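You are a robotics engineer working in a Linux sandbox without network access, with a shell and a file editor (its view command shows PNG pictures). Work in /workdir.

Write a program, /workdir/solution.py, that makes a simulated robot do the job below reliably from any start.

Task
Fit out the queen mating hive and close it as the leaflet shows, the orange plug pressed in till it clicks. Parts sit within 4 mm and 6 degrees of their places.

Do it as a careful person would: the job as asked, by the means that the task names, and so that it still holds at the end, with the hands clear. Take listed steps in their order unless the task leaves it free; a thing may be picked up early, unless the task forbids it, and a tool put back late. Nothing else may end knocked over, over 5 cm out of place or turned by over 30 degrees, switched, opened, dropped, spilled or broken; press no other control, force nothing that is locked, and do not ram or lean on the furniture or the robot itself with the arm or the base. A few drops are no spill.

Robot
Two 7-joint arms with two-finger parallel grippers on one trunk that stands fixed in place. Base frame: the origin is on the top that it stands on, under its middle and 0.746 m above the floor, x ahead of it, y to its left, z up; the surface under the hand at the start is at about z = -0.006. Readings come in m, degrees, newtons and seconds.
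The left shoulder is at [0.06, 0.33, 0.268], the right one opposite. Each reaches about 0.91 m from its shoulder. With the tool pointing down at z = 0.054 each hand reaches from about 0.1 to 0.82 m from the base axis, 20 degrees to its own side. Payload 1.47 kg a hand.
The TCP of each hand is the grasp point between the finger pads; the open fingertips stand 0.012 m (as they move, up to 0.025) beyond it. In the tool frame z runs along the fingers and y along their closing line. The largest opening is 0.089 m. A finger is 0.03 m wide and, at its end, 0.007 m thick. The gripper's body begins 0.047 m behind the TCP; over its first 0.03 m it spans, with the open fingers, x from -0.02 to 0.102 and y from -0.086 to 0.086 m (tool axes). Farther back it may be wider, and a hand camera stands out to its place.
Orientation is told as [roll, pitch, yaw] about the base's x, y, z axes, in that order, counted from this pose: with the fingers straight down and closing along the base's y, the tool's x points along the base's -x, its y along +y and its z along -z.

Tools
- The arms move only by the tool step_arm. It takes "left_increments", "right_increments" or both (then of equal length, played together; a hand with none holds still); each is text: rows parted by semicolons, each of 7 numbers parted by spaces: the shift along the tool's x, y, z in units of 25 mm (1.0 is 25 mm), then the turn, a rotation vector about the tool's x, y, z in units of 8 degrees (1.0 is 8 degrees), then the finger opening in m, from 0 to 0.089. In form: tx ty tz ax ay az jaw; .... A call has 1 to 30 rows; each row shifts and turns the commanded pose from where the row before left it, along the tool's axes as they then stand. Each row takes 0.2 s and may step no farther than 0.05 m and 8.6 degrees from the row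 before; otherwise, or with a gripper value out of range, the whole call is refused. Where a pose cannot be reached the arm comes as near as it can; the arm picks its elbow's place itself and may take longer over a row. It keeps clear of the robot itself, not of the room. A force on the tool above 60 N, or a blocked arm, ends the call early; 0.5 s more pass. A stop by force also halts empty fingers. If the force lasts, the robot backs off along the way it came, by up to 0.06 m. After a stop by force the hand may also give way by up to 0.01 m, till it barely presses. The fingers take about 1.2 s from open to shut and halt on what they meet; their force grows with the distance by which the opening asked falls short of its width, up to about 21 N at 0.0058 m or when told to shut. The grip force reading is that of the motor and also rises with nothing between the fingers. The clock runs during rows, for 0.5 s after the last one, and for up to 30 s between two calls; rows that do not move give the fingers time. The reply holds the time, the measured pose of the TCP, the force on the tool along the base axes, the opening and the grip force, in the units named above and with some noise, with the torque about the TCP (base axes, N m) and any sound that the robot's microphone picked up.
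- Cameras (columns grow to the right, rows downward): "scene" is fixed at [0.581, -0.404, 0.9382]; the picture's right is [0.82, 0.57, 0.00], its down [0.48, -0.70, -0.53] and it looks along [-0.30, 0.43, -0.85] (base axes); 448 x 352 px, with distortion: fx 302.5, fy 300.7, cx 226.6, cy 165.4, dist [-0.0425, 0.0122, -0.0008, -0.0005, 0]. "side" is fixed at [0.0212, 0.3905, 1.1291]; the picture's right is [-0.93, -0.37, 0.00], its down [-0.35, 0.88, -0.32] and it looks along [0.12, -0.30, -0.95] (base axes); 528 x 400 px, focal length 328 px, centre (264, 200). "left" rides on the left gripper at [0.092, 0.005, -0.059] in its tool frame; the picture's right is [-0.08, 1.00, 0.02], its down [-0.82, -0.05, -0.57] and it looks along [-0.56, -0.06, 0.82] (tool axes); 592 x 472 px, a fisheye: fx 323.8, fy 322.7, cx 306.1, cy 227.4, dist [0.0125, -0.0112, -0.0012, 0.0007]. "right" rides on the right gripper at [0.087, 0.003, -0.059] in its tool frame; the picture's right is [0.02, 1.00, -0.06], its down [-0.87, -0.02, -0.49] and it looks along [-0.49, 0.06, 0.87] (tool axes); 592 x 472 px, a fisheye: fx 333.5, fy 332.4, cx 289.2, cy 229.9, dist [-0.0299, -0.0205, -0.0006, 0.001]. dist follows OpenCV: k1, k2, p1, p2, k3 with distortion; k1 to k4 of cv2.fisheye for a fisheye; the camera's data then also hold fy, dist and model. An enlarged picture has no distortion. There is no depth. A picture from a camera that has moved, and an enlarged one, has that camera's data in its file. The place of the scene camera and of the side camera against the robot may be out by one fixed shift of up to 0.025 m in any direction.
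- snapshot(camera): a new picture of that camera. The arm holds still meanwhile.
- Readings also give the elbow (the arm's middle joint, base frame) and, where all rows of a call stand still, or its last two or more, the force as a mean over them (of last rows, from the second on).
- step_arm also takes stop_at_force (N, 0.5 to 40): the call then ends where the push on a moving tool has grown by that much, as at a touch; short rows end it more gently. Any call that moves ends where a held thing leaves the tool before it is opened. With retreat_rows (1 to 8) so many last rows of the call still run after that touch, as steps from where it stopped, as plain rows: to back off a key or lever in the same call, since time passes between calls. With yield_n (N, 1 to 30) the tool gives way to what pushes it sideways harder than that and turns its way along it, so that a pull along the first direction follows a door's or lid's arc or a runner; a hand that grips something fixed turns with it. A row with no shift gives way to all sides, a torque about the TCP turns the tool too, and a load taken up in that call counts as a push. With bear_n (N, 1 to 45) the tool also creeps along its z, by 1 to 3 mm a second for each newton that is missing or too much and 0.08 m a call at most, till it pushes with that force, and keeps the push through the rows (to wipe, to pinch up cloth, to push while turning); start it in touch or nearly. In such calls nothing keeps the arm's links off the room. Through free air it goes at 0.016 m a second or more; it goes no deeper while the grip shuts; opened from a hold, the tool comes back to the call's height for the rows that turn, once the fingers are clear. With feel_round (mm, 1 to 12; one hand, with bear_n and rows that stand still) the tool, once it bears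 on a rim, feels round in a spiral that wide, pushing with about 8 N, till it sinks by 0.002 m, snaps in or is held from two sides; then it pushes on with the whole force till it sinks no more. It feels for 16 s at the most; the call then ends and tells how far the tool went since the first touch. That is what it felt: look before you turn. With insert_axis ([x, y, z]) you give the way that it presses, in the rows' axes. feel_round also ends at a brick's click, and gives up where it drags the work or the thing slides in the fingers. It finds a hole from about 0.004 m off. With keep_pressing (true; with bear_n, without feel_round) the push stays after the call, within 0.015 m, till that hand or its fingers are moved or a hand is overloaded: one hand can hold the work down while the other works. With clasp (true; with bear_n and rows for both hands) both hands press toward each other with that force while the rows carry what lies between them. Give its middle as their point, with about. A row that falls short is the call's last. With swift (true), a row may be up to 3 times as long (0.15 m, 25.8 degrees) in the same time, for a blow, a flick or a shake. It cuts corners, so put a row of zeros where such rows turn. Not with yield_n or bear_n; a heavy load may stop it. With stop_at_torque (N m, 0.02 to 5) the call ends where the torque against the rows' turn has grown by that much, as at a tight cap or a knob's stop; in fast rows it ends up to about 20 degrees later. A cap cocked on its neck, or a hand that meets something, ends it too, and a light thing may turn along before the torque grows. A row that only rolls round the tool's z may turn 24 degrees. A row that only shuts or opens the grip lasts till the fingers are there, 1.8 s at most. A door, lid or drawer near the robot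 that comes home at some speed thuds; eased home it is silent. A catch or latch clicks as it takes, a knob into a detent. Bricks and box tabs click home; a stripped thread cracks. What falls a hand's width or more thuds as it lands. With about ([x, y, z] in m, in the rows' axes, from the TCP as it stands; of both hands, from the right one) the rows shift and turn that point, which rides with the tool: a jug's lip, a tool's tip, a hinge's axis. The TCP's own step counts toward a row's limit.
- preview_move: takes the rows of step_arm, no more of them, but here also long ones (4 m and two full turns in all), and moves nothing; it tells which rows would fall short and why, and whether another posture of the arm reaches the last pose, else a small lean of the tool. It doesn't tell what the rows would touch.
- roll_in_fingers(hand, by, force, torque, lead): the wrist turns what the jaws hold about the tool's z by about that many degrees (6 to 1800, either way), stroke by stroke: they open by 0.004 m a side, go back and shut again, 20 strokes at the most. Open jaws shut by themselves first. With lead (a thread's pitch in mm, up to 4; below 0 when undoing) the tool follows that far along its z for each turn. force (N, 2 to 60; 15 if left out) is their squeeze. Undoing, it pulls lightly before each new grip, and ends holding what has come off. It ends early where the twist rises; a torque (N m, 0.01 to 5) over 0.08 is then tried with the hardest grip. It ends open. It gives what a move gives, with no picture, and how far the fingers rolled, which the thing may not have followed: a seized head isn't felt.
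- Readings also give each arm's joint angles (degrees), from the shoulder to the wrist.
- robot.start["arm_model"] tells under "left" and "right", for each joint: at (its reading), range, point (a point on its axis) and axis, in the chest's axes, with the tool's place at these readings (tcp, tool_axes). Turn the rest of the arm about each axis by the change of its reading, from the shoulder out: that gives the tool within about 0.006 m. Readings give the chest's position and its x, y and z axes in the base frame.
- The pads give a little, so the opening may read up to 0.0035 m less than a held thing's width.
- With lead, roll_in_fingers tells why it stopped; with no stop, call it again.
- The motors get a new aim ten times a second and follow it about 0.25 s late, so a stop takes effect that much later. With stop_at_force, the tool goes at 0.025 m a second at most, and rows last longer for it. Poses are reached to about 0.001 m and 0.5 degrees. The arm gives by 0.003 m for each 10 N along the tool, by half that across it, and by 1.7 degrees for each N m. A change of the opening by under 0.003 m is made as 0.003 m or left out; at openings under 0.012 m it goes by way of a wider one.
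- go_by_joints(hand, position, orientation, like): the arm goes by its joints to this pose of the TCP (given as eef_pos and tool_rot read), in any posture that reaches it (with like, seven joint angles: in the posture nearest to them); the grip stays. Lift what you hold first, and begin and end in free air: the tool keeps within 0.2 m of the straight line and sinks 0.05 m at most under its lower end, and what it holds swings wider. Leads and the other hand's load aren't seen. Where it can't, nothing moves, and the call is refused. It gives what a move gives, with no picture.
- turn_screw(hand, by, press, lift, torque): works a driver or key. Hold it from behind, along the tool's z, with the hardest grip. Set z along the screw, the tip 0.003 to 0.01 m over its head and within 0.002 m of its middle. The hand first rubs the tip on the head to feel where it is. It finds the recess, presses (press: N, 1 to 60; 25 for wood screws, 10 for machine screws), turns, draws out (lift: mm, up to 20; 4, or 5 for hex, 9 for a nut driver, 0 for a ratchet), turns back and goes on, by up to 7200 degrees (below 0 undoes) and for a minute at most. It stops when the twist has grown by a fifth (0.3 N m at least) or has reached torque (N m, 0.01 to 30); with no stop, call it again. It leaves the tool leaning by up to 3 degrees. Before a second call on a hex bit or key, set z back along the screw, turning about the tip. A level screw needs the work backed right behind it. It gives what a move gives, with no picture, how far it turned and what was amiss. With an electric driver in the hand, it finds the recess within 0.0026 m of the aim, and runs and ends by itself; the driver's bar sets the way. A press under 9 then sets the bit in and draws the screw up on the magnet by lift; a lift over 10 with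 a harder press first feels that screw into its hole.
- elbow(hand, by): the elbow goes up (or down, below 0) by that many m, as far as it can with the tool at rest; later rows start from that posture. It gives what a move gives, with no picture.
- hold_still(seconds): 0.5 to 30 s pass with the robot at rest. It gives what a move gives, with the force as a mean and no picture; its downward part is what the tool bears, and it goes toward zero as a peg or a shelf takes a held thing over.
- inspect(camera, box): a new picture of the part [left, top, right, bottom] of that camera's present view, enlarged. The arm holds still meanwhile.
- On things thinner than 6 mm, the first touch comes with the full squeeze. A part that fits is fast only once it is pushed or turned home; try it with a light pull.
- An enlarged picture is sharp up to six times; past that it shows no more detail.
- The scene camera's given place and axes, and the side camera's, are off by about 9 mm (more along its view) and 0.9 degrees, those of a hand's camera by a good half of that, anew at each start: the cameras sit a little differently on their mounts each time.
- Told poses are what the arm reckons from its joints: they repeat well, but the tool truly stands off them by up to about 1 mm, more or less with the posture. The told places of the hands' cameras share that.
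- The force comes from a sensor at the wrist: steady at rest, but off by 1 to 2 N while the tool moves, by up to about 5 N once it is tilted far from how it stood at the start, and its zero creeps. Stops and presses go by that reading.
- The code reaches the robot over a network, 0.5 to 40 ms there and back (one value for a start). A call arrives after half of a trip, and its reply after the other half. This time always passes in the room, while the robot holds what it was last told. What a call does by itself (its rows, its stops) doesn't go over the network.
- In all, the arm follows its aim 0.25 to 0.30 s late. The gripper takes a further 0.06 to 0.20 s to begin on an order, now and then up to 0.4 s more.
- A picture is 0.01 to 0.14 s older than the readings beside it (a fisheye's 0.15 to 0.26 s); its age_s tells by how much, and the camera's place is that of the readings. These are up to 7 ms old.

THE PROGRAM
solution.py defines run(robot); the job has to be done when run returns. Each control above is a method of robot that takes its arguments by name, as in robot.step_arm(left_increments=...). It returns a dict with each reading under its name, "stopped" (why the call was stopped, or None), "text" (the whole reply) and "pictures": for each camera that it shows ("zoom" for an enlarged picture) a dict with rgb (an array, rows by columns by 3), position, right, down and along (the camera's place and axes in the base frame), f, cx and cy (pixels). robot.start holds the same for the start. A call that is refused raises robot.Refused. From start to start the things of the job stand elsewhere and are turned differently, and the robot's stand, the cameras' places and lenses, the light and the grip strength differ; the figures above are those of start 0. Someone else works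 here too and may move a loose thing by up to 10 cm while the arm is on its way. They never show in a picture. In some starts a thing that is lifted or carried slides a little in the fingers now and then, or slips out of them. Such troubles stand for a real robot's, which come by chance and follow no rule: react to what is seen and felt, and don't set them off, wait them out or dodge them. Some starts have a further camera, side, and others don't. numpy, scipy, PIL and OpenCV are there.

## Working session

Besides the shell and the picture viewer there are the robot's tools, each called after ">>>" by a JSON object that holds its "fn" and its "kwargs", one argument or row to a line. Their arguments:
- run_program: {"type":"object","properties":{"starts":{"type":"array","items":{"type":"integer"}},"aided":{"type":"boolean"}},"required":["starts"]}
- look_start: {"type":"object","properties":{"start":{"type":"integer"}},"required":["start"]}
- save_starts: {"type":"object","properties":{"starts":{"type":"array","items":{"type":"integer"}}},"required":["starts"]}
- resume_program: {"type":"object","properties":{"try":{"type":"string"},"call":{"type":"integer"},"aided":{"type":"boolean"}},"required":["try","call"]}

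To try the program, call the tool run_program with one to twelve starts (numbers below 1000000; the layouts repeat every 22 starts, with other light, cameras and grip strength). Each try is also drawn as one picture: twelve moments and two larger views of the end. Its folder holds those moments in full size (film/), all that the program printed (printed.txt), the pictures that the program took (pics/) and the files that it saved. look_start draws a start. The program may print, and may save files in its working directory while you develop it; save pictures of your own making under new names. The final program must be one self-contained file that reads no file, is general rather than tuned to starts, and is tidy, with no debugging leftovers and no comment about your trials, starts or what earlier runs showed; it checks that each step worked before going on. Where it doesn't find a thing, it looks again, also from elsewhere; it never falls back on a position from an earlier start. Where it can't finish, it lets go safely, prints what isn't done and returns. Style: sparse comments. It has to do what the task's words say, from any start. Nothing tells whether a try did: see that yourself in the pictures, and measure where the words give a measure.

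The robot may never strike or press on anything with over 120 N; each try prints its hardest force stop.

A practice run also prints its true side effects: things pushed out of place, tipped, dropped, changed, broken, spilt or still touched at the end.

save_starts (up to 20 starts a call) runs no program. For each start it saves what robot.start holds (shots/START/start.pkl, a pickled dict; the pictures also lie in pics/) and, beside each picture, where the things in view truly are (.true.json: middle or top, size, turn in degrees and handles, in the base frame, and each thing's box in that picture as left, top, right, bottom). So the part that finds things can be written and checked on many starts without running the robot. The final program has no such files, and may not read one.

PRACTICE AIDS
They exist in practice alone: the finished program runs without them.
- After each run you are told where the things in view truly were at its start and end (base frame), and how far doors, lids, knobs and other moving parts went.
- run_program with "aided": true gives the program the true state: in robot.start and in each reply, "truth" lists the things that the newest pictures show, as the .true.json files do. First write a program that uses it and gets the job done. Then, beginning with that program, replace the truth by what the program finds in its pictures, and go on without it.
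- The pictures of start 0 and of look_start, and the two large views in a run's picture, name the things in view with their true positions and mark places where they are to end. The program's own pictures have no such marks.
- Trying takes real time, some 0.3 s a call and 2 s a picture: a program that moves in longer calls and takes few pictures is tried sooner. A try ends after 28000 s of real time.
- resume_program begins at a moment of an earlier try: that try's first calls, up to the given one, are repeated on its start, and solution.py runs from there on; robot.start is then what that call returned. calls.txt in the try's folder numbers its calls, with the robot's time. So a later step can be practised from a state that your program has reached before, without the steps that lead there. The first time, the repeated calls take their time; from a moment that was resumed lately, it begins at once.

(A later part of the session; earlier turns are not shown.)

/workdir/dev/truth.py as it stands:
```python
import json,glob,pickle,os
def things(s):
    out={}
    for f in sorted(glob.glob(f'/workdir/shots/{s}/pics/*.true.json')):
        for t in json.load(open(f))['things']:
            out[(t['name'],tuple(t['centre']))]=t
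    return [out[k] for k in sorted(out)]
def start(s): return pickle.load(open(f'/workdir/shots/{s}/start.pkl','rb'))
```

```bash
cd /workdir/runs && for s in 0 1 5 3 16 19; do echo == 011 $s; grep "('wire" 011_start$s/printed.txt | cut -c1-200; tail -3 011_start$s/calls.txt | cut -c1-80| head -1; done; for s in 3 5; do echo == 010 $s; cut -c1-200 010_start$s/printed.txt | grep -v '^  go' | awk 'NR%4==0' | head -14; done
```

```text
== 011 0
       [('wire ', [0.443, -0.173, 0.055], -106.0, 0), ('frame', [0.417, -0.265, 0.042], -106.0, 0)]
       [('wire ', [0.443, -0.173, 0.055], -108.0, 0), ('frame', [0.416, -0.265, 0.042], -107.0, 0)]
       [('wire ', [0.443, -0.173, 0.055], -113.0, 0), ('frame', [0.407, -0.261, 0.042], -112.0, 0)]
       [('wire ', [0.444, -0.173, 0.055], -125.0, 0), ('frame', [0.391, -0.253, 0.042], -124.0, 0)]
       [('wire ', [0.444, -0.173, 0.055], -140.0, 0), ('frame', [0.372, -0.236, 0.042], -139.0, 0)]
       [('wire ', [0.444, -0.173, 0.055], -148.0, 0), ('frame', [0.364, -0.225, 0.042], -147.0, 0)]
54 186.7 s step_arm
== 011 1
       [('wire ', [0.389, -0.329, 0.059], -92.0, 0), ('frame', [0.385, -0.425, 0.045], -92.0, 0)]
       [('wire ', [0.389, -0.329, 0.059], -96.0, 0), ('frame', [0.38, -0.424, 0.045], -95.0, 0)]
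       [('wire ', [0.389, -0.329, 0.059], -107.0, 0), ('frame', [0.363, -0.421, 0.045], -106.0, 0)]
       [('wire ', [0.39, -0.329, 0.059], -122.0, 0), ('frame', [0.341, -0.412, 0.045], -121.0, 0)]
       [('wire ', [0.389, -0.329, 0.059], -137.0, 0), ('frame', [0.321, -0.396, 0.045], -136.0, 0)]
       [('wire ', [0.39, -0.329, 0.059], -144.0, 0), ('frame', [0.313, -0.387, 0.045], -143.0, 0)]
54 187.5 s step_arm
== 011 5
       [('wire ', [0.356, -0.126, 0.062], -88.0, 0), ('frame', [0.359, -0.223, 0.051], -88.0, 0)]
       [('wire ', [0.356, -0.126, 0.062], -89.0, 0), ('frame', [0.357, -0.223, 0.051], -89.0, 0)]
       [('wire ', [0.356, -0.126, 0.062], -98.0, 0), ('frame', [0.343, -0.222, 0.051], -98.0, 0)]
       [('wire ', [0.356, -0.126, 0.062], -111.0, 0), ('frame', [0.321, -0.216, 0.051], -111.0, 0)]
       [('wire ', [0.356, -0.126, 0.061], -126.0, 0), ('frame', [0.299, -0.205, 0.051], -126.0, 0)]
       [('wire ', [0.356, -0.126, 0.061], -134.0, 0), ('frame', [0.289, -0.197, 0.051], -133.0, 0)]
54 185.4 s step_arm
== 011 3
       [('wire ', [0.334, -0.5, 0.054], -81.0, 0), ('frame', [0.349, -0.594, 0.038], -81.0, 0)]
       [('wire ', [0.334, -0.501, 0.054], -87.0, 0), ('frame', [0.342, -0.596, 0.038], -85.0, 0)]
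       [('wire ', [0.334, -0.5, 0.054], -97.0, 0), ('frame', [0.368, -0.59, 0.038], -69.0, 0)]
       [('wire ', [0.335, -0.5, 0.054], -111.0, 0), ('frame', [0.346, -0.595, 0.038], -83.0, 0)]
       [('wire ', [0.334, -0.501, 0.054], -126.0, 0), ('frame', [0.322, -0.595, 0.038], -97.0, 0)]
       [('wire ', [0.335, -0.501, 0.054], -134.0, 0), ('frame', [0.311, -0.592, 0.038], -105.0, 0)]
54 186.1 s step_arm
== 011 16
       [('wire ', [0.468, -0.16, 0.063], -81.0, 0), ('frame', [0.482, -0.253, 0.049], -81.0, 0)]
       [('wire ', [0.469, -0.161, 0.063], -86.0, 0), ('frame', [0.477, -0.254, 0.049], -85.0, 0)]
       [('wire ', [0.469, -0.161, 0.063], -95.0, 1), ('frame', [0.505, -0.247, 0.049], -67.0, 0)]
       [('wire ', [0.468, -0.16, 0.063], -103.0, 1), ('frame', [0.494, -0.25, 0.049], -74.0, 0)]
       [('wire ', [0.468, -0.16, 0.064], -118.0, 1), ('frame', [0.471, -0.253, 0.049], -88.0, 0)]
       [('wire ', [0.469, -0.159, 0.064], -125.0, 1), ('frame', [0.46, -0.252, 0.049], -96.0, 0)]
54 187.1 s step_arm
== 011 19
       [('wire ', [0.441, -0.084, 0.063], -96.0, 0), ('frame', [0.432, -0.177, 0.048], -96.0, 0)]
       [('wire ', [0.441, -0.084, 0.062], -99.0, 0), ('frame', [0.431, -0.177, 0.048], -96.0, 0)]
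       [('wire ', [0.44, -0.085, 0.062], -107.0, 1), ('frame', [0.458, -0.176, 0.048], -79.0, 0)]
       [('wire ', [0.44, -0.084, 0.062], -119.0, 0), ('frame', [0.44, -0.176, 0.048], -90.0, 0)]
       [('wire ', [0.44, -0.083, 0.062], -134.0, 0), ('frame', [0.416, -0.173, 0.048], -105.0, 0)]
       [('wire ', [0.441, -0.083, 0.062], -142.0, 0), ('frame', [0.405, -0.168, 0.048], -113.0, 0)]
54 187.6 s step_arm
== 010 3
    [-2.1, 0.7, 6.5] 0.1328
    [-3.5, 0.3, 10.2] 0.1323
    [-3.9, 1.8, 16.0] 0.1313
    [-5.7, 2.8, 20.3] 0.1303
    [-4.9, 3.0, 22.1] 0.129
    [-5.6, 2.1, 24.5] 0.1274
    [-6.1, 4.4, 30.0] 0.1264
right 0 0 0.4 0 0 0 0 {'stop_at_force': 3} [ 349.9 -594.8  131.7] [0.2, 0.1, 0.6] [-0.01, 0.06, -0.01] 0.0 21.8 71.2 stopped in row 1 (right hand): the force on the tool changed by as much as was aske
    [-1.0, 1.1, 5.0] 0.1313
    [-1.1, 2.1, 9.3] 0.1306
    [-2.2, 3.2, 12.8] 0.1293
    [-2.2, 2.2, 15.1] 0.1282
    [-2.7, 2.0, 18.0] 0.1263
    [-4.9, 2.9, 24.3] 0.1263
== 010 5
    [-2.6, -1.4, 7.1] 0.1386
    [-4.9, -2.7, 13.2] 0.1382
    [-4.4, -2.4, 16.3] 0.1376
    [-5.8, -3.5, 20.3] 0.1366
    [-5.2, -3.5, 23.9] 0.1358
    [-6.6, -2.8, 27.9] 0.1353
    [-7.4, -5.2, 33.8] 0.1353
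right 0 0 0.4 0 0 0 0 {'stop_at_force': 3} [ 358.8 -223.9  138.1] [0.0, -0.3, 0.3] [0.05, 0.01, 0.01] 0.0 16.7 72.3 stopped in row 1 (right hand): the force on the tool changed by as much as was asked
    [-1.2, -0.3, 4.5] 0.137
    [-3.0, -0.7, 7.8] 0.1352
    [-4.1, -0.8, 13.1] 0.1351
    [-6.3, -1.9, 19.4] 0.1353
    [-7.3, -3.4, 25.2] 0.1352
    [-9.2, -3.6, 31.4] 0.1351
```

View /workdir/view/lay0.png

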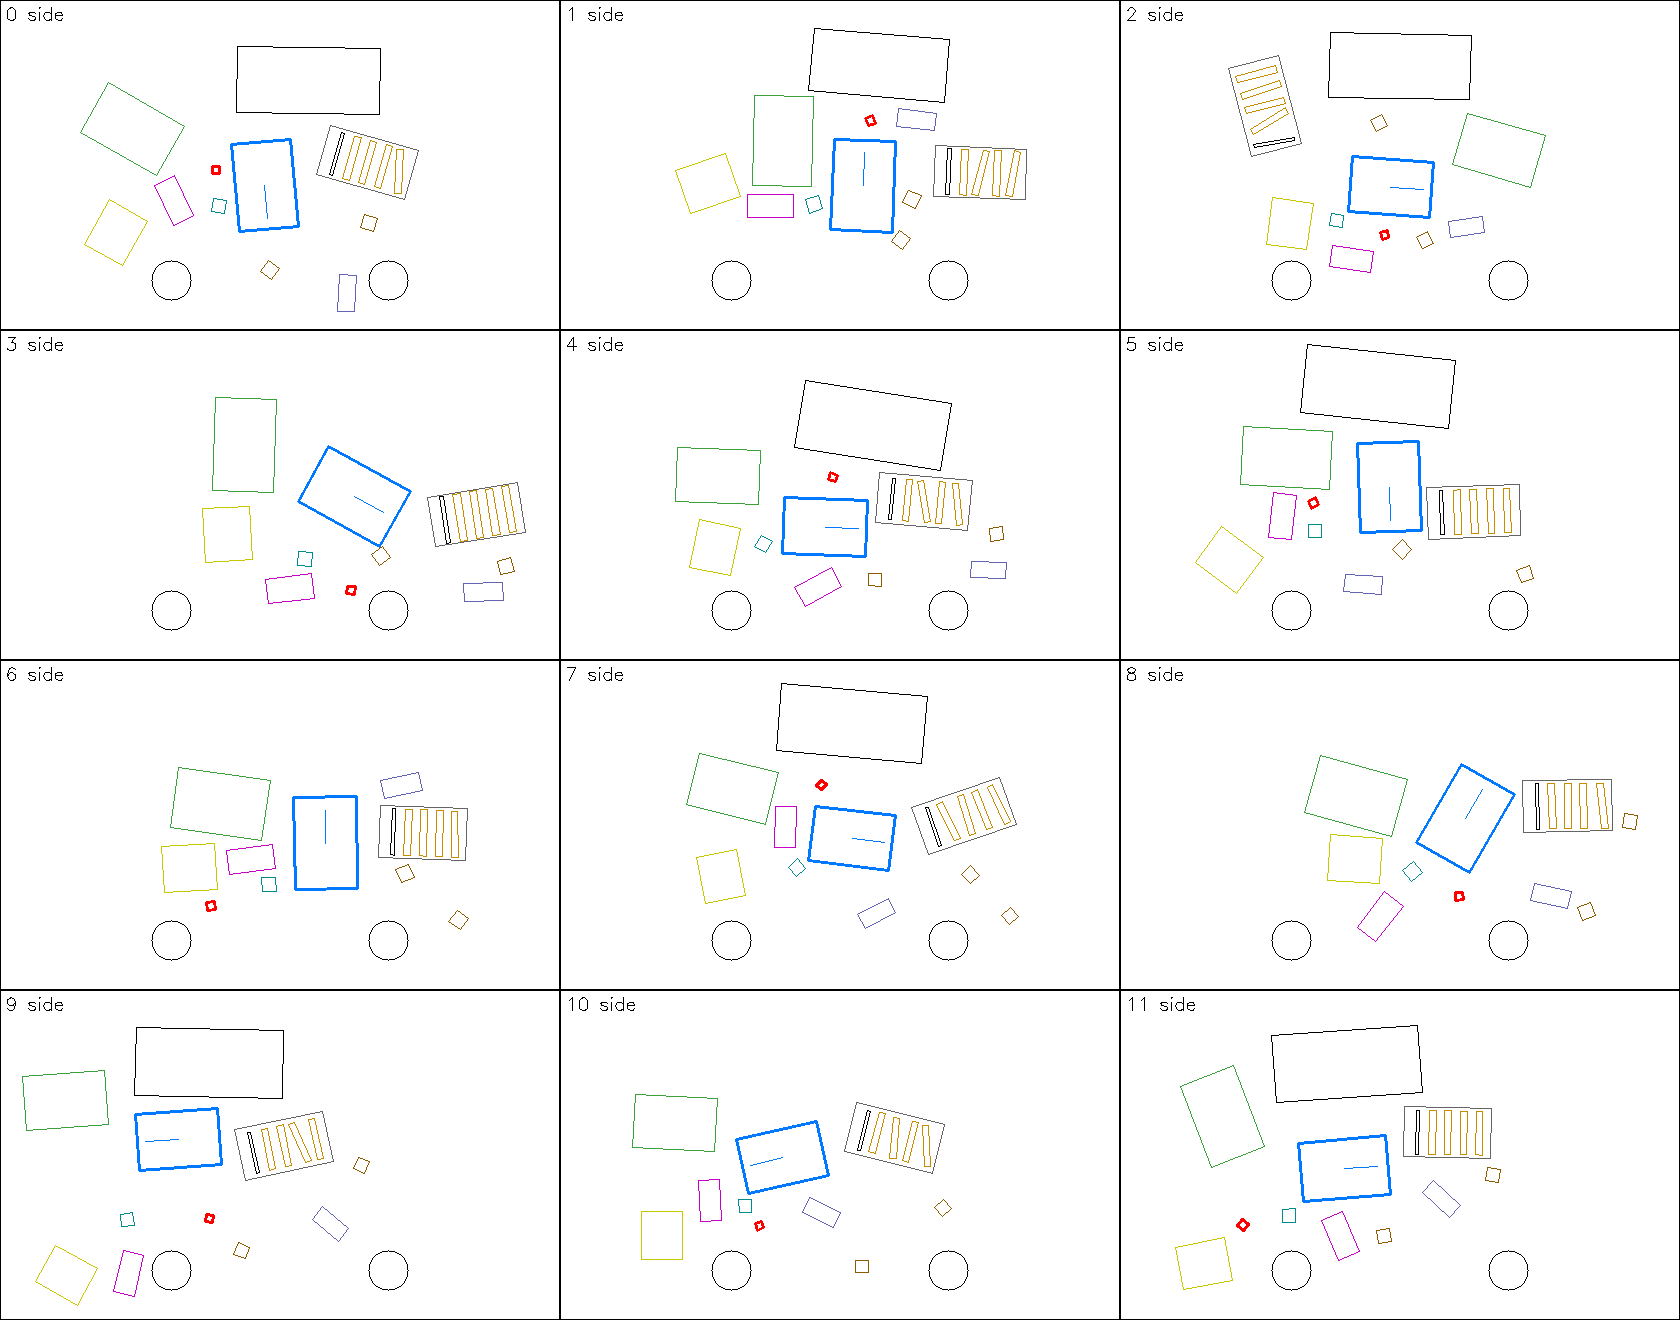

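```bash
cd /workdir && cat dev/m_parts.py | cut -c1-400 && python3 -c "
import sys;sys.path.insert(0,'dev')
from truth import *
import numpy as np
for k in range(22):
    T=things(k); b=[t for t in T if 'box' in t['name']][0]
    d=lambda t,s:np.hypot(t['centre'][0]-.06,t['centre'][1]-.33*s)
    o=[]
    for t in T:
        if t['name'] in('leaflet','frame stand','plug block','blue hive box'): continue
        c=[(d(t,s),d(b,s)) for s in(1,-1)]
        if not any(0.19<a<0.66 and 0.19<e<0.6 for a,e in c): o.append((t['name'][-6:],np.round(c,2).tolist()))
    print(k,b['centre'],b['yaw'],o)
"
```

```text
from meas import *
A=load('005_start0');Bv=load('006_start0');s=1.0167
sel=lambda L,n:[p for p in L if p['name'].startswith(n) and 'model' not in p]
out=[]
def feeder(X,Y,xi,yi,d,dz,H):
    return [(-X,X,-Y,Y,0,3)]+sym((xi,X,-Y,Y,3,H))+symy((-xi,xi,yi,Y,3,H))+[(-xi,xi,-d,d,3,dz)],[]
ims,C,T=shapefit(sel(Bv,'feeder'),CAL,feeder,dict(X=25.5,Y=55,xi=23,yi=52.5,d=4,dz=103),dict(H=103),pose(21,-202,-6,87),s,pfree=(1,1,1,0,0,1),rngs=(2,1.5,1,1,.8,.6));out+=ims[2:3]
def flo(X,h,r,H): return [(-X,X,-X,X,0,h)],[(0,0,[(r,h),(r,H),(0,H)])]
ims,C,T=shapefit(sel(Bv,'float')+A[27:28],CAL,flo,dict(X=20,h=8,r=6),dict(H=96),pose(234,-270,-6,162),s,pfree=(1,1,1,0,0,1),rngs=(2,1.5,1,1,.8,.6));out+=ims[1:2]
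knob=lambda x,y,h,r,k0,H:(x,y,[(6,h),(6,k0),(r-2,k0),(r,k0+2),(r,H-2),(r-.6,H-.6),(r-2,H),(0,H)])
def lid(X,Y,h,r,k0,H,kx,ky): return [(-X,X,-Y,Y,0,h)],[knob(kx,ky,h,r,k0,H)]
ims,C,T=shapefit(sel(A,'narrow'),CAL,lid,dict(X=34,Y=65.5,h=6,r=9,k0=14,H=30,kx=0,ky=0),{},pose(301,321,-6,116),s,pfree=(1,1,1,0,0,1),rngs=(3,2,1.5,1,1,.8,.6));out+=ims[0:1]
def crown(X,Y,h,r,k0,H,k1,k2,hx,hr): return [(-X,X,-Y,Y,0,h)],[knob(k1,0,h,r,k0,H),knob(k2,0,h,r,k0,H),(hx,0,[(hr,h-.1),(hr,h+.01),(0,h+.01)])]
for sg in(1,-1):
    ims,C,T=shapefit(A[56:58],CAL,crown,dict(r=9,k0=14,H=30,k1=-44*sg,k2=40*sg,hx=-2*sg,hr=6),dict(X=75.5,Y=65.5,h=6),pose(204,497,-6,151),s,pfree=(1,1,1,0,0,1),rngs=(4,3,3,2,2,1.5,1,1,.8,.6),pw=.02);out+=ims[0:1]
def roof(X,Y,x2,y2,h,hx,hy,H): return [(-x2,x2,-y2,y2,0,h-2),(-X,X,-Y,Y,h-2,h,2),(-hx,hx,-hy,hy,h,H,3)],[]
ims,C,T=shapefit(sel(A,'hive roof'),CAL,roof,dict(x2=129.5,y2=84.5,h=62,hx=45,hy=9,H=82),dict(X=130.5,Y=85.5),pose(518,447,-6,-120),s,pfree=(1,1,0,0,0,1),rngs=(6,5,4,3,2,1.5,1,1,.8,.6),pw=.02);out+=ims[2:3]
def plug(r,h0,rn,n0,rc,c0,rt,H): return [],[(0,0,[(0,0),(rt,0),(rc,c0),(rc,n0),(rn,n0),(rn,h0),(r-1.5,h0),(r,h0+1.5),(r,H-1.5),(r-1.5,H),(0,H)])]
T0=np.eye(4);a=np.radians(103);t=np.radians(75);ax=np.array([np.cos(a)*np.sin(t),np.sin(a)*np.sin(t),np.cos(t)]);T0[:3,:3]=Rot.align_vectors([ax],[[0,0,1]])[0].as_matrix();T0[:3,3]=np.array([.394,.194,.003])-ax*.0229
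ims,C,T=shapefit(sel(A,'orange'),CAL,plug,dict(r=11,h0=27,rn=6,n0=19,rc=4.5,c0=6,rt=2),dict(H=45),T0,s,pfree=(1,1,1,1,1,1),rngs=(3,2,2,1.5,1,1,.8,.6,.4,.3),pw=1);out+=ims[1:3]
def block(X,H,hr): return [(-X,X,-X,X,0,H)],[(0,0,[(hr,H-.1),(hr,H+.01),(0,H+.01)])]
ims,C,T=shapefit(sel(A,'plug b'),CAL,block,dict(X=20,hr=7),dict(H=36),pose(285,185,-6,-98),s,pfree=(1,1,1,0,0,1),rngs=(3,2,1.5,1,1,.8,.6));out+=ims[:1]
mont(out,3,560,'../view/c.jpg')
0 [0.348, 0.046, 0.057] -175.0 []
1 [0.346, -0.07, 0.059] -2.0 []
2 [0.342, 0.028, 0.059] -94.0 [(' board', [[0.17, 0.41], [0.69, 0.46]])]
3 [0.404, -0.225, 0.057] -119.0 [(' float', [[0.66, 0.65], [0.17, 0.36]]), ('e roof', [[0.55, 0.65], [0.66, 0.36]]), ('l plug', [[0.55, 0.65], [0.13, 0.36]])]
4 [0.312, 0.045, 0.055] -92.0 [('feeder', [[0.79, 0.38], [0.17, 0.45]])]
5 [0.433, 0.032, 0.064] -178.0 [(' float', [[0.72, 0.48], [0.12, 0.52]])]
6 [0.354, -0.139, 0.06] 1.0 []
7 [0.369, -0.037, 0.049] -97.0 []
8 [0.429, -0.199, 0.065] -30.0 [('feeder', [[0.8, 0.64], [0.18, 0.39]])]
9 [0.456, 0.307, 0.055] 94.0 [('er lid', [[0.13, 0.4], [0.79, 0.75]])]
10 [0.401, 0.174, 0.051] 103.0 [(' frame', [[0.7, 0.37], [0.38, 0.61]]), (' frame', [[0.67, 0.37], [0.41, 0.61]]), (' float', [[0.67, 0.37], [0.19, 0.61]]), ('l plug', [[0.16, 0.37], [0.59, 0.61]])]
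11 [0.367, 0.168, 0.057] -85.0 []
12 [0.346, 0.044, 0.057] -88.0 []
13 [0.349, 0.11, 0.057] -1.0 []
14 [0.399, -0.268, 0.064] -18.0 [(' frame', [[0.48, 0.69], [0.75, 0.34]]), (' frame', [[0.49, 0.69], [0.72, 0.34]]), (' frame', [[0.52, 0.69], [0.67, 0.34]]), (' float', [[0.82, 0.69], [0.17, 0.34]])]
15 [0.398, -0.065, 0.056] -98.0 [(' float', [[0.72, 0.52], [0.14, 0.43]]), (' board', [[0.18, 0.52], [0.77, 0.43]])]
16 [0.439, 0.022, 0.064] -3.0 [(' float', [[0.76, 0.49], [0.15, 0.52]])]
17 [0.458, 0.092, 0.061] 91.0 [(' board', [[0.16, 0.46], [0.75, 0.58]])]
18 [0.314, -0.146, 0.06] -97.0 [(' float', [[0.76, 0.54], [0.16, 0.31]])]
19 [0.394, 0.113, 0.065] 14.0 []
20 [0.334, 0.289, 0.052] -98.0 [('er lid', [[0.18, 0.28], [0.5, 0.68]])]
21 [0.39, -0.041, 0.058] 13.0 [(' board', [[0.16, 0.5], [0.74, 0.44]])]
```

```bash
cd /workdir && python3 -c "
import sys;sys.path.insert(0,'dev')
from truth import *
import numpy as np
s=start(0);print(s.keys());print(s['arm_model']['right'])
for k in range(0,40,3):
    s=start(k);m=s['arm_model']
    j=m['right']['joints'] if 'joints' in m['right'] else None
    print(k,s['chest position'],np.round(s['chest axes'],4)[0],[np.round(m[h]['joints'][1]['point'],3).tolist() for h in('left','right')],[(c,s['pictures'][c]['rgb'].shape[:2],round(s['pictures'][c]['f']),s['pictures'][c].get('model')) for c in ('left','right')])
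"; cd dev; python3 m_parts.py | grep -v view
```

```text
dict_keys(['stopped', 'text', 'clock', 'left_eef_pos', 'left_tool_rot', 'left_contact_force', 'left_wrist_torque', 'left_finger_gap', 'left_grip_force', 'left_joint angles', 'left_elbow', 'right_eef_pos', 'right_tool_rot', 'right_contact_force', 'right_wrist_torque', 'right_finger_gap', 'right_grip_force', 'right_joint angles', 'right_elbow', 'chest position', 'chest axes', 'pictures', 'arm_model'])
{'at': [47.58, -15.37, -9.4, 108.39, -2.5, 86.83, -141.43], 'range': [[-175.0, 175.0], [-116.0, 118.0], [-175.0, 175.0], [-3.0, 181.0], [-175.0, 175.0], [-95.0, 178.0], [-175.0, 175.0]], 'point': [[0.06, -0.33, 0.0], [0.06, -0.33, 0.0], [0.0076, -0.3873, 0.2826], [0.0476, -0.3562, 0.2963], [0.3202, -0.1426, 0.3544], [0.3202, -0.1426, 0.3544], [0.3795, -0.0952, 0.2573]], 'axis': [[0.0, 0.0, 1.0], [-0.7382, 0.6746, 0.0], [-0.1788, -0.1957, 0.9642], [-0.6221, 0.7817, 0.0433], [0.7797, 0.6236, -0.0561], [-0.6246, 0.7809, -0.0003], [-0.0005, -0.0008, -1.0]], 'slides': [False, False, False, False, False, False, False], 'tcp': [0.3794, -0.0953, 0.1075], 'tool_axes': [[-1.0, -0.0015, 0.0005], [-0.0015, 1.0, -0.0008], [-0.0005, -0.0008, -1.0]]}
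{'X': 25.18, 'Y': 55.41, 'xi': 22.3, 'yi': 52.49, 'd': 3.96, 'dz': 102.82} pose [  20.45 -202.27   -6.37] [ 0.   -0.   87.35] res 0.11730125522692453
{'X': 19.91, 'h': 7.58, 'r': 5.85} pose [ 234.03 -269.97   -4.83] [ -0.    -0.   162.56] res 0.14192637862201754
{'X': 34.4, 'Y': 66.26, 'h': 6.44, 'r': 9.79, 'k0': 14.02, 'H': 28.82, 'kx': 0.09, 'ky': 0.52} pose [302.01 321.41  -7.47] [ -0.    -0.   116.46] res 0.12401986166940902
{'r': 9.61, 'k0': 11.11, 'H': 28.29, 'k1': -42.43, 'k2': 41.76, 'hx': -0.28, 'hr': 5.83} pose [205.33 499.6   -5.51] [ -0.    -0.   151.22] res 0.19606046667357668
{'r': 9.61, 'k0': 11.1, 'H': 28.27, 'k1': 41.85, 'k2': -42.33, 'hx': -0.2, 'hr': 5.82} pose [205.45 499.55  -5.45] [ -0.    -0.   151.25] res 0.19993954033895442
{'x2': 128.76, 'y2': 83.89, 'h': 58.19, 'hx': 48.58, 'hy': 10.37, 'H': 78.94} pose [518.95 447.92  -6.  ] [   0.      0.   -119.75] res 0.31610729049706054
{'r': 10.96, 'h0': 27.91, 'rn': 5.64, 'n0': 19.81, 'rc': 4.83, 'c0': 5.94, 'rt': 2.1} pose [406.62 174.03  -3.24] [-74.8  -16.46  24.39] res 0.09004209086286914
{'X': 20.15, 'hr': 6.6} pose [285.88 184.29  -7.  ] [  0.    -0.   -97.96] res 0.08765673095039772Traceback (most recent call last):
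  File "<string>", line 9, in <module>
    print(k,s['chest position'],np.round(s['chest axes'],4)[0],[np.round(m[h]['joints'][1]['point'],3).tolist() for h in('left','right')],[(c,s['pictures'][c]['rgb'].shape[:2],round(s['pictures'][c]['f']),s['pictures'][c].get('model')) for c in ('left','right')])
                                                                         ~~~~^^^^^^^^^^
KeyError: 'joints'
```

View /workdir/view/c.jpg

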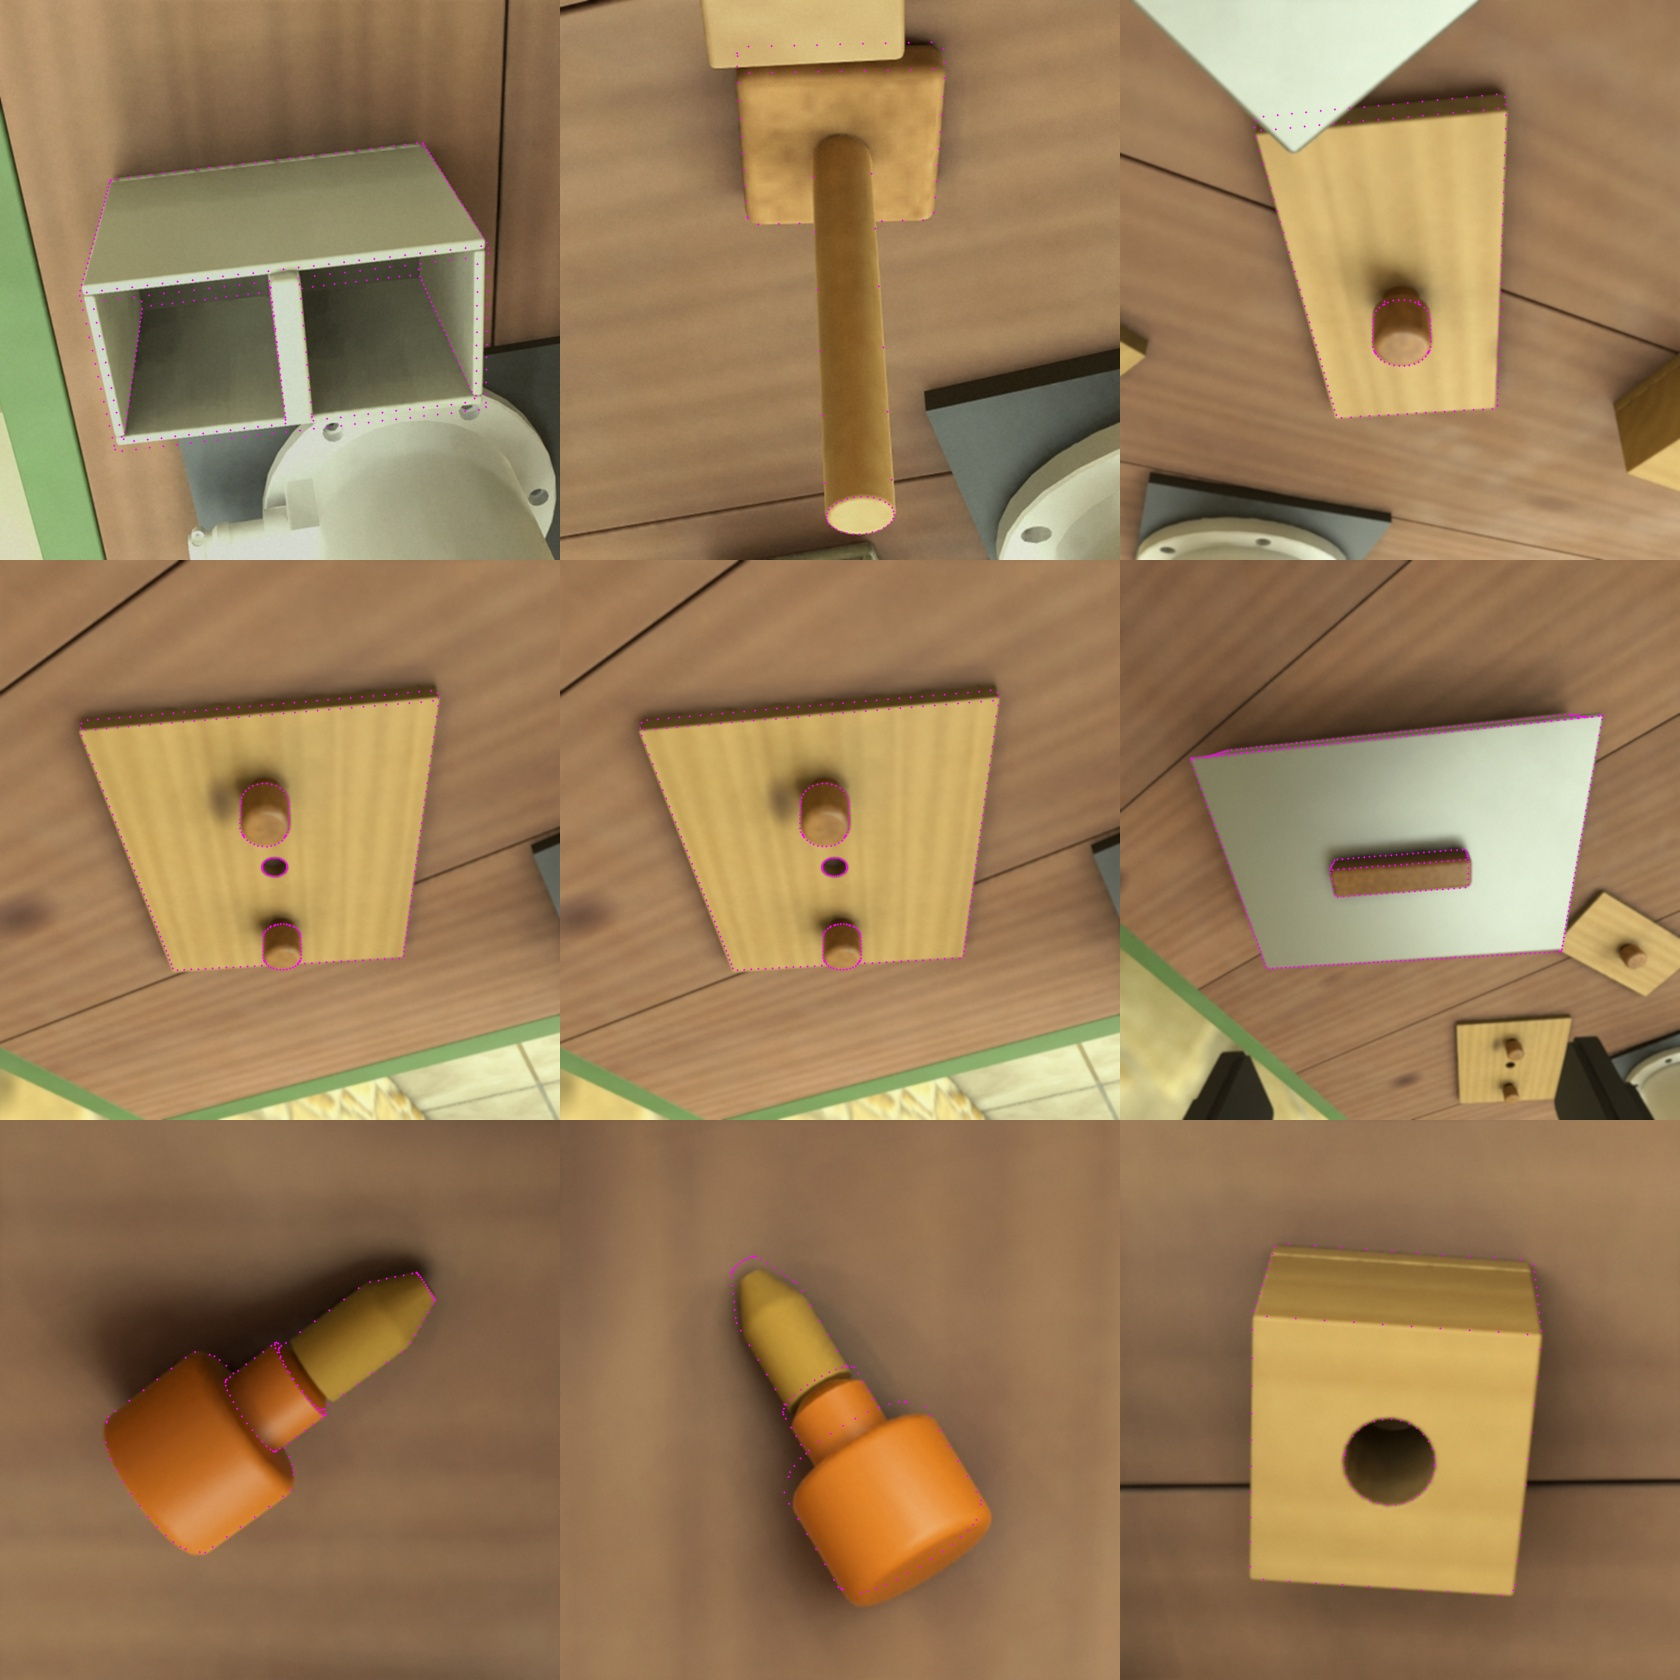

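```bash
cd /workdir && python3 -c "
import sys;sys.path.insert(0,'dev')
from truth import *
import numpy as np
S=set();C=set();F=[]
for k in range(40):
    s=start(k);m=s['arm_model']
    S.add(str((s['chest position'],[m[h]['point'][1] for h in('left','right')],m['left']['range'])))
    for c in('left','right'): C.add((s['pictures'][c]['rgb'].shape[:2],s['pictures'][c].get('model'))); F.append(s['pictures'][c]['f'])
    if k<12: print(k,s['chest axes'][0],s['left_eef_pos'],s['left_tool_rot'],s['right_eef_pos'],s['right_tool_rot'],np.round(s['left_joint angles']),np.round(s['right_joint angles']))
print(S,C,min(F),max(F))
"
mkdir -p src
cat > src/a_geom.py <<'EOF'
"""Fits out the queen mating hive and closes it, in the order of the leaflet."""
import itertools

import cv2
import numpy as np
from scipy import fft, ndimage
from scipy.spatial.transform import Rotation

MM = 0.001
UP = np.array([0.0, 0.0, 1.0])
FINGERS_DOWN = np.diag([-1.0, 1.0, -1.0, 1.0])


class Failed(Exception):
    """A step did not work."""


# ---------------------------------------------------------------- poses

def shift(x=0.0, y=0.0, z=0.0):
    pose = np.eye(4)
    pose[:3, 3] = x, y, z
    return pose


def turn(x=0.0, y=0.0, z=0.0):
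    pose = np.eye(4)
    pose[:3, :3] = cv2.Rodrigues(np.radians([x, y, z]))[0]
    return pose


def inv(pose):
    back = np.eye(4)
    back[:3, :3] = pose[:3, :3].T
    back[:3, 3] = -pose[:3, 3] @ pose[:3, :3]
    return back


def carry(pose, points):
    return np.asarray(points) @ pose[:3, :3].T + pose[:3, 3]


def about(point, rotation):
    return shift(*point) @ rotation @ shift(*-np.asarray(point))


def rotvec(pose):
    return Rotation.from_matrix(pose[:3, :3]).as_rotvec(degrees=True)


def between(start, end, part):
    pose = start @ turn(*part * rotvec(inv(start) @ end))
    pose[:3, 3] += part * (end[:3, 3] - start[:3, 3])
    return pose


def heading(vector):
    return np.degrees(np.arctan2(vector[1], vector[0]))


def lean(pose):
    return np.degrees(np.arccos(np.clip(pose[2, 2], -1, 1)))


def norm(vectors):
    return np.sqrt((np.asarray(vectors) ** 2).sum(-1))


def unit(vectors):
    return vectors / (norm(vectors)[..., None] + 1e-12)
EOF
```

```text
0 [1.0, 0.0003, 0.0] [0.4125, 0.2105, 0.2807] [-0.1, 0.0, 0.1] [0.3793, -0.0951, 0.3755] [0.0, 0.0, 0.1] [  92.  -44.  -55.  126.  -34.   84. -130.] [  48.  -15.   -9.  108.   -2.   87. -141.]
1 [1.0, 0.0, 0.0] [0.3882, 0.0516, 0.3065] [0.0, 0.0, 0.0] [0.3404, -0.1937, 0.3792] [0.0, 0.0, 0.0] [  36.  -10.    4.  114.    1.   75. -140.] [  61.  -35.  -23.  120.  -13.   92. -139.]
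2 [1.0, 0.0001, 0.0] [0.517, 0.3997, 0.2872] [0.0, 0.0, 0.0] [0.3853, -0.0703, 0.3621] [0.0, 0.0, 0.0] [  92.  -48.  -73.  107.  -45.   91. -154.] [  38.  -12.    0.  107.    0.   84. -141.]
3 [1.0, 0.0001, 0.0] [0.3182, -0.0359, 0.3859] [0.1, 0.0, 0.0] [0.3421, -0.3543, 0.3631] [0.0, 0.0, 0.0] [  51.   -5.    4.   96.    0.   88. -126.] [  76.  -64.  -38.  123.  -36.  110. -137.]
4 [1.0, 0.0002, 0.0] [0.3849, 0.0725, 0.3077] [0.0, 0.0, 0.1] [0.4093, -0.2978, 0.3465] [0.0, 0.0, 0.0] [  37.  -13.    1.  117.    0.   75. -142.] [  80.  -47.  -48.  119.  -33.   96. -141.]
5 [1.0, -0.0001, 0.0] [0.3345, 0.3202, 0.3736] [0.0, 0.0, 0.0] [0.3907, -0.0341, 0.2858] [0.1, -0.1, -0.1] [-49. -48.  29. 125.  22.  98. 154.] [  38.   -7.    4.  115.    0.   72. -139.]
6 [1.0, 0.0, 0.0] [0.3854, 0.0691, 0.3591] [0.0, 0.0, 0.0] [0.3238, -0.2202, 0.372] [0.1, 0.0, 0.0] [  36.  -12.    2.  108.    0.   84. -142.] [  60.  -41.  -23.  125.  -15.   94. -139.]
7 [1.0, 0.0, 0.0] [0.3797, 0.0955, 0.3043] [-0.1, -0.2, -0.1] [0.3416, -0.1914, 0.3577] [0.0, 0.0, 0.0] [  49.  -16.  -11.  121.   -3.   75. -141.] [  61.  -36.  -24.  124.  -14.   89. -139.]
8 [1.0, 0.0001, 0.0] [0.3906, -0.0163, 0.3896] [0.1, 0.0, -0.1] [0.3764, -0.5188, 0.3273] [0.0, 0.0, 0.0] [  42.    2.    5.   88.   -0.   90. -134.] [-62. -24.  25. 122.  10.  81. 139.]
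9 [1.0, 0.0, 0.0] [0.4026, 0.4982, 0.3122] [0.0, -0.1, 0.0] [0.3903, 0.0404, 0.3218] [0.0, 0.0, -0.1] [-38. -19.  10. 122.   3.  77. 151.] [  43.    3.    6.   98.   -0.   79. -131.]
10 [1.0, 0.0001, 0.0] [0.32, 0.4221, 0.3802] [0.0, 0.0, 0.0] [0.3189, 0.0297, 0.3726] [0.0, 0.0, 0.0] [-53. -42.  20. 124.  13.  95. 144.] [  48.   -6.    6.  100.    1.   86. -126.]
11 [1.0, 0.0, 0.0] [0.3514, 0.4115, 0.359] [0.0, 0.0, 0.0] [0.3836, 0.0776, 0.2987] [0.0, 0.0, 0.0] [-50. -38.  23. 125.  14.  90. 149.] [  48.    8.    4.   96.   -1.   76. -128.]
{'([0.0001, 0.0001, 0.2678], [[0.06, 0.33, 0.0], [0.06, -0.33, 0.0]], [[-175.0, 175.0], [-116.0, 118.0], [-175.0, 175.0], [-3.0, 181.0], [-175.0, 175.0], [-95.0, 178.0], [-175.0, 175.0]])', '([-0.0001, 0.0001, 0.2679], [[0.06, 0.33, 0.0], [0.06, -0.33, 0.0]], [[-175.0, 175.0], [-116.0, 118.0], [-175.0, 175.0], [-3.0, 181.0], [-175.0, 175.0], [-95.0, 178.0], [-175.0, 175.0]])', '([0.0, -0.0001, 0.268], [[0.06, 0.33, 0.0], [0.06, -0.33, 0.0]], [[-175.0, 175.0], [-116.0, 118.0], [-175.0, 175.0], [-3.0, 181.0], [-175.0, 175.0], [-95.0, 178.0], [-175.0, 175.0]])', '([-0.0, 0.0001, 0.2681], [[0.06, 0.33, 0.0], [0.06, -0.33, 0.0]], [[-175.0, 175.0], [-116.0, 118.0], [-175.0, 175.0], [-3.0, 181.0], [-175.0, 175.0], [-95.0, 178.0], [-175.0, 175.0]])', '([-0.0, -0.0, 0.2678], [[0.06, 0.33, 0.0], [0.06, -0.33, 0.0]], [[-175.0, 175.0], [-116.0, 118.0], [-175.0, 175.0], [-3.0, 181.0], [-175.0, 175.0], [-95.0, 178.0], [-175.0, 175.0]])', '([-0.0002, -0.0001, 0.2681], [[0.06, 0.33, 0.0], [0.06, -0.33, 0.0]], [[-175.0, 175.0], [-116.0, 118.0], [-175.0, 175.0], [-3.0, 181.0], [-175.0, 175.0], [-95.0, 178.0], [-175.0, 175.0]])', '([-0.0, 0.0001, 0.2682], [[0.06, 0.33, 0.0], [0.06, -0.33, 0.0]], [[-175.0, 175.0], [-116.0, 118.0], [-175.0, 175.0], [-3.0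, 181.0], [-175.0, 175.0], [-95.0, 178.0], [-175.0, 175.0]])', '([0.0002, -0.0001, 0.268], [[0.06, 0.33, 0.0], [0.06, -0.33, 0.0]], [[-175.0, 175.0], [-116.0, 118.0], [-175.0, 175.0], [-3.0, 181.0], [-175.0, 175.0], [-95.0, 178.0], [-175.0, 175.0]])', '([0.0001, 0.0001, 0.268], [[0.06, 0.33, 0.0], [0.06, -0.33, 0.0]], [[-175.0, 175.0], [-116.0, 118.0], [-175.0, 175.0], [-3.0, 181.0], [-175.0, 175.0], [-95.0, 178.0], [-175.0, 175.0]])', '([0.0001, -0.0001, 0.2681], [[0.06, 0.33, 0.0], [0.06, -0.33, 0.0]], [[-175.0, 175.0], [-116.0, 118.0], [-175.0, 175.0], [-3.0, 181.0], [-175.0, 175.0], [-95.0, 178.0], [-175.0, 175.0]])', '([-0.0, 0.0, 0.268], [[0.06, 0.33, 0.0], [0.06, -0.33, 0.0]], [[-175.0, 175.0], [-116.0, 118.0], [-175.0, 175.0], [-3.0, 181.0], [-175.0, 175.0], [-95.0, 178.0], [-175.0, 175.0]])', '([0.0001, 0.0001, 0.2681], [[0.06, 0.33, 0.0], [0.06, -0.33, 0.0]], [[-175.0, 175.0], [-116.0, 118.0], [-175.0, 175.0], [-3.0, 181.0], [-175.0, 175.0], [-95.0, 178.0], [-175.0, 175.0]])', '([0.0, 0.0, 0.268], [[0.06, 0.33, 0.0], [0.06, -0.33, 0.0]], [[-175.0, 175.0], [-116.0, 118.0], [-175.0, 175.0], [-3.0, 181.0], [-175.0, 175.0], [-95.0, 178.0], [-175.0, 175.0]])', '([-0.0001, -0.0, 0.2681], [[0.06, 0.33, 0.0], [0.06, -0.33, 0.0]], [[-175.0, 175.0], [-116.0, 118.0], [-175.0, 175.0], [-3.0, 181.0], [-175.0, 175.0], [-95.0, 178.0], [-175.0, 175.0]])', '([0.0001, 0.0002, 0.268], [[0.06, 0.33, 0.0], [0.06, -0.33, 0.0]], [[-175.0, 175.0], [-116.0, 118.0], [-175.0, 175.0], [-3.0, 181.0], [-175.0, 175.0], [-95.0, 178.0], [-175.0, 175.0]])', '([-0.0001, -0.0002, 0.268], [[0.06, 0.33, 0.0], [0.06, -0.33, 0.0]], [[-175.0, 175.0], [-116.0, 118.0], [-175.0, 175.0], [-3.0, 181.0], [-175.0, 175.0], [-95.0, 178.0], [-175.0, 175.0]])', '([-0.0, 0.0, 0.2679], [[0.06, 0.33, 0.0], [0.06, -0.33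, 0.0]], [[-175.0, 175.0], [-116.0, 118.0], [-175.0, 175.0], [-3.0, 181.0], [-175.0, 175.0], [-95.0, 178.0], [-175.0, 175.0]])', '([0.0002, -0.0, 0.2681], [[0.06, 0.33, 0.0], [0.06, -0.33, 0.0]], [[-175.0, 175.0], [-116.0, 118.0], [-175.0, 175.0], [-3.0, 181.0], [-175.0, 175.0], [-95.0, 178.0], [-175.0, 175.0]])', '([-0.0, -0.0001, 0.2682], [[0.06, 0.33, 0.0], [0.06, -0.33, 0.0]], [[-175.0, 175.0], [-116.0, 118.0], [-175.0, 175.0], [-3.0, 181.0], [-175.0, 175.0], [-95.0, 178.0], [-175.0, 175.0]])', '([-0.0001, -0.0, 0.268], [[0.06, 0.33, 0.0], [0.06, -0.33, 0.0]], [[-175.0, 175.0], [-116.0, 118.0], [-175.0, 175.0], [-3.0, 181.0], [-175.0, 175.0], [-95.0, 178.0], [-175.0, 175.0]])', '([0.0, -0.0001, 0.2681], [[0.06, 0.33, 0.0], [0.06, -0.33, 0.0]], [[-175.0, 175.0], [-116.0, 118.0], [-175.0, 175.0], [-3.0, 181.0], [-175.0, 175.0], [-95.0, 178.0], [-175.0, 175.0]])', '([0.0, -0.0, 0.2683], [[0.06, 0.33, 0.0], [0.06, -0.33, 0.0]], [[-175.0, 175.0], [-116.0, 118.0], [-175.0, 175.0], [-3.0, 181.0], [-175.0, 175.0], [-95.0, 178.0], [-175.0, 175.0]])', '([-0.0001, -0.0001, 0.268], [[0.06, 0.33, 0.0], [0.06, -0.33, 0.0]], [[-175.0, 175.0], [-116.0, 118.0], [-175.0, 175.0], [-3.0, 181.0], [-175.0, 175.0], [-95.0, 178.0], [-175.0, 175.0]])', '([0.0, -0.0, 0.268], [[0.06, 0.33, 0.0], [0.06, -0.33, 0.0]], [[-175.0, 175.0], [-116.0, 118.0], [-175.0, 175.0], [-3.0, 181.0], [-175.0, 175.0], [-95.0, 178.0], [-175.0, 175.0]])', '([-0.0, 0.0001, 0.2679], [[0.06, 0.33, 0.0], [0.06, -0.33, 0.0]], [[-175.0, 175.0], [-116.0, 118.0], [-175.0, 175.0], [-3.0, 181.0], [-175.0, 175.0], [-95.0, 178.0], [-175.0, 175.0]])', '([-0.0002, 0.0001, 0.2681], [[0.06, 0.33, 0.0], [0.06, -0.33, 0.0]], [[-175.0, 175.0], [-116.0, 118.0], [-175.0, 175.0], [-3.0, 181.0], [-175.0, 175.0], [-95.0, 178.0], [-175.0,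 175.0]])', '([0.0, -0.0, 0.2681], [[0.06, 0.33, 0.0], [0.06, -0.33, 0.0]], [[-175.0, 175.0], [-116.0, 118.0], [-175.0, 175.0], [-3.0, 181.0], [-175.0, 175.0], [-95.0, 178.0], [-175.0, 175.0]])', '([-0.0001, 0.0001, 0.2682], [[0.06, 0.33, 0.0], [0.06, -0.33, 0.0]], [[-175.0, 175.0], [-116.0, 118.0], [-175.0, 175.0], [-3.0, 181.0], [-175.0, 175.0], [-95.0, 178.0], [-175.0, 175.0]])', '([0.0, 0.0, 0.2681], [[0.06, 0.33, 0.0], [0.06, -0.33, 0.0]], [[-175.0, 175.0], [-116.0, 118.0], [-175.0, 175.0], [-3.0, 181.0], [-175.0, 175.0], [-95.0, 178.0], [-175.0, 175.0]])', '([0.0, 0.0, 0.2678], [[0.06, 0.33, 0.0], [0.06, -0.33, 0.0]], [[-175.0, 175.0], [-116.0, 118.0], [-175.0, 175.0], [-3.0, 181.0], [-175.0, 175.0], [-95.0, 178.0], [-175.0, 175.0]])', '([-0.0, -0.0001, 0.2681], [[0.06, 0.33, 0.0], [0.06, -0.33, 0.0]], [[-175.0, 175.0], [-116.0, 118.0], [-175.0, 175.0], [-3.0, 181.0], [-175.0, 175.0], [-95.0, 178.0], [-175.0, 175.0]])', '([0.0, 0.0001, 0.2679], [[0.06, 0.33, 0.0], [0.06, -0.33, 0.0]], [[-175.0, 175.0], [-116.0, 118.0], [-175.0, 175.0], [-3.0, 181.0], [-175.0, 175.0], [-95.0, 178.0], [-175.0, 175.0]])', '([0.0001, -0.0, 0.268], [[0.06, 0.33, 0.0], [0.06, -0.33, 0.0]], [[-175.0, 175.0], [-116.0, 118.0], [-175.0, 175.0], [-3.0, 181.0], [-175.0, 175.0], [-95.0, 178.0], [-175.0, 175.0]])', '([0.0, -0.0001, 0.2679], [[0.06, 0.33, 0.0], [0.06, -0.33, 0.0]], [[-175.0, 175.0], [-116.0, 118.0], [-175.0, 175.0], [-3.0, 181.0], [-175.0, 175.0], [-95.0, 178.0], [-175.0, 175.0]])'} {((472, 592), 'fisheye')} 303.7 346.0
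```

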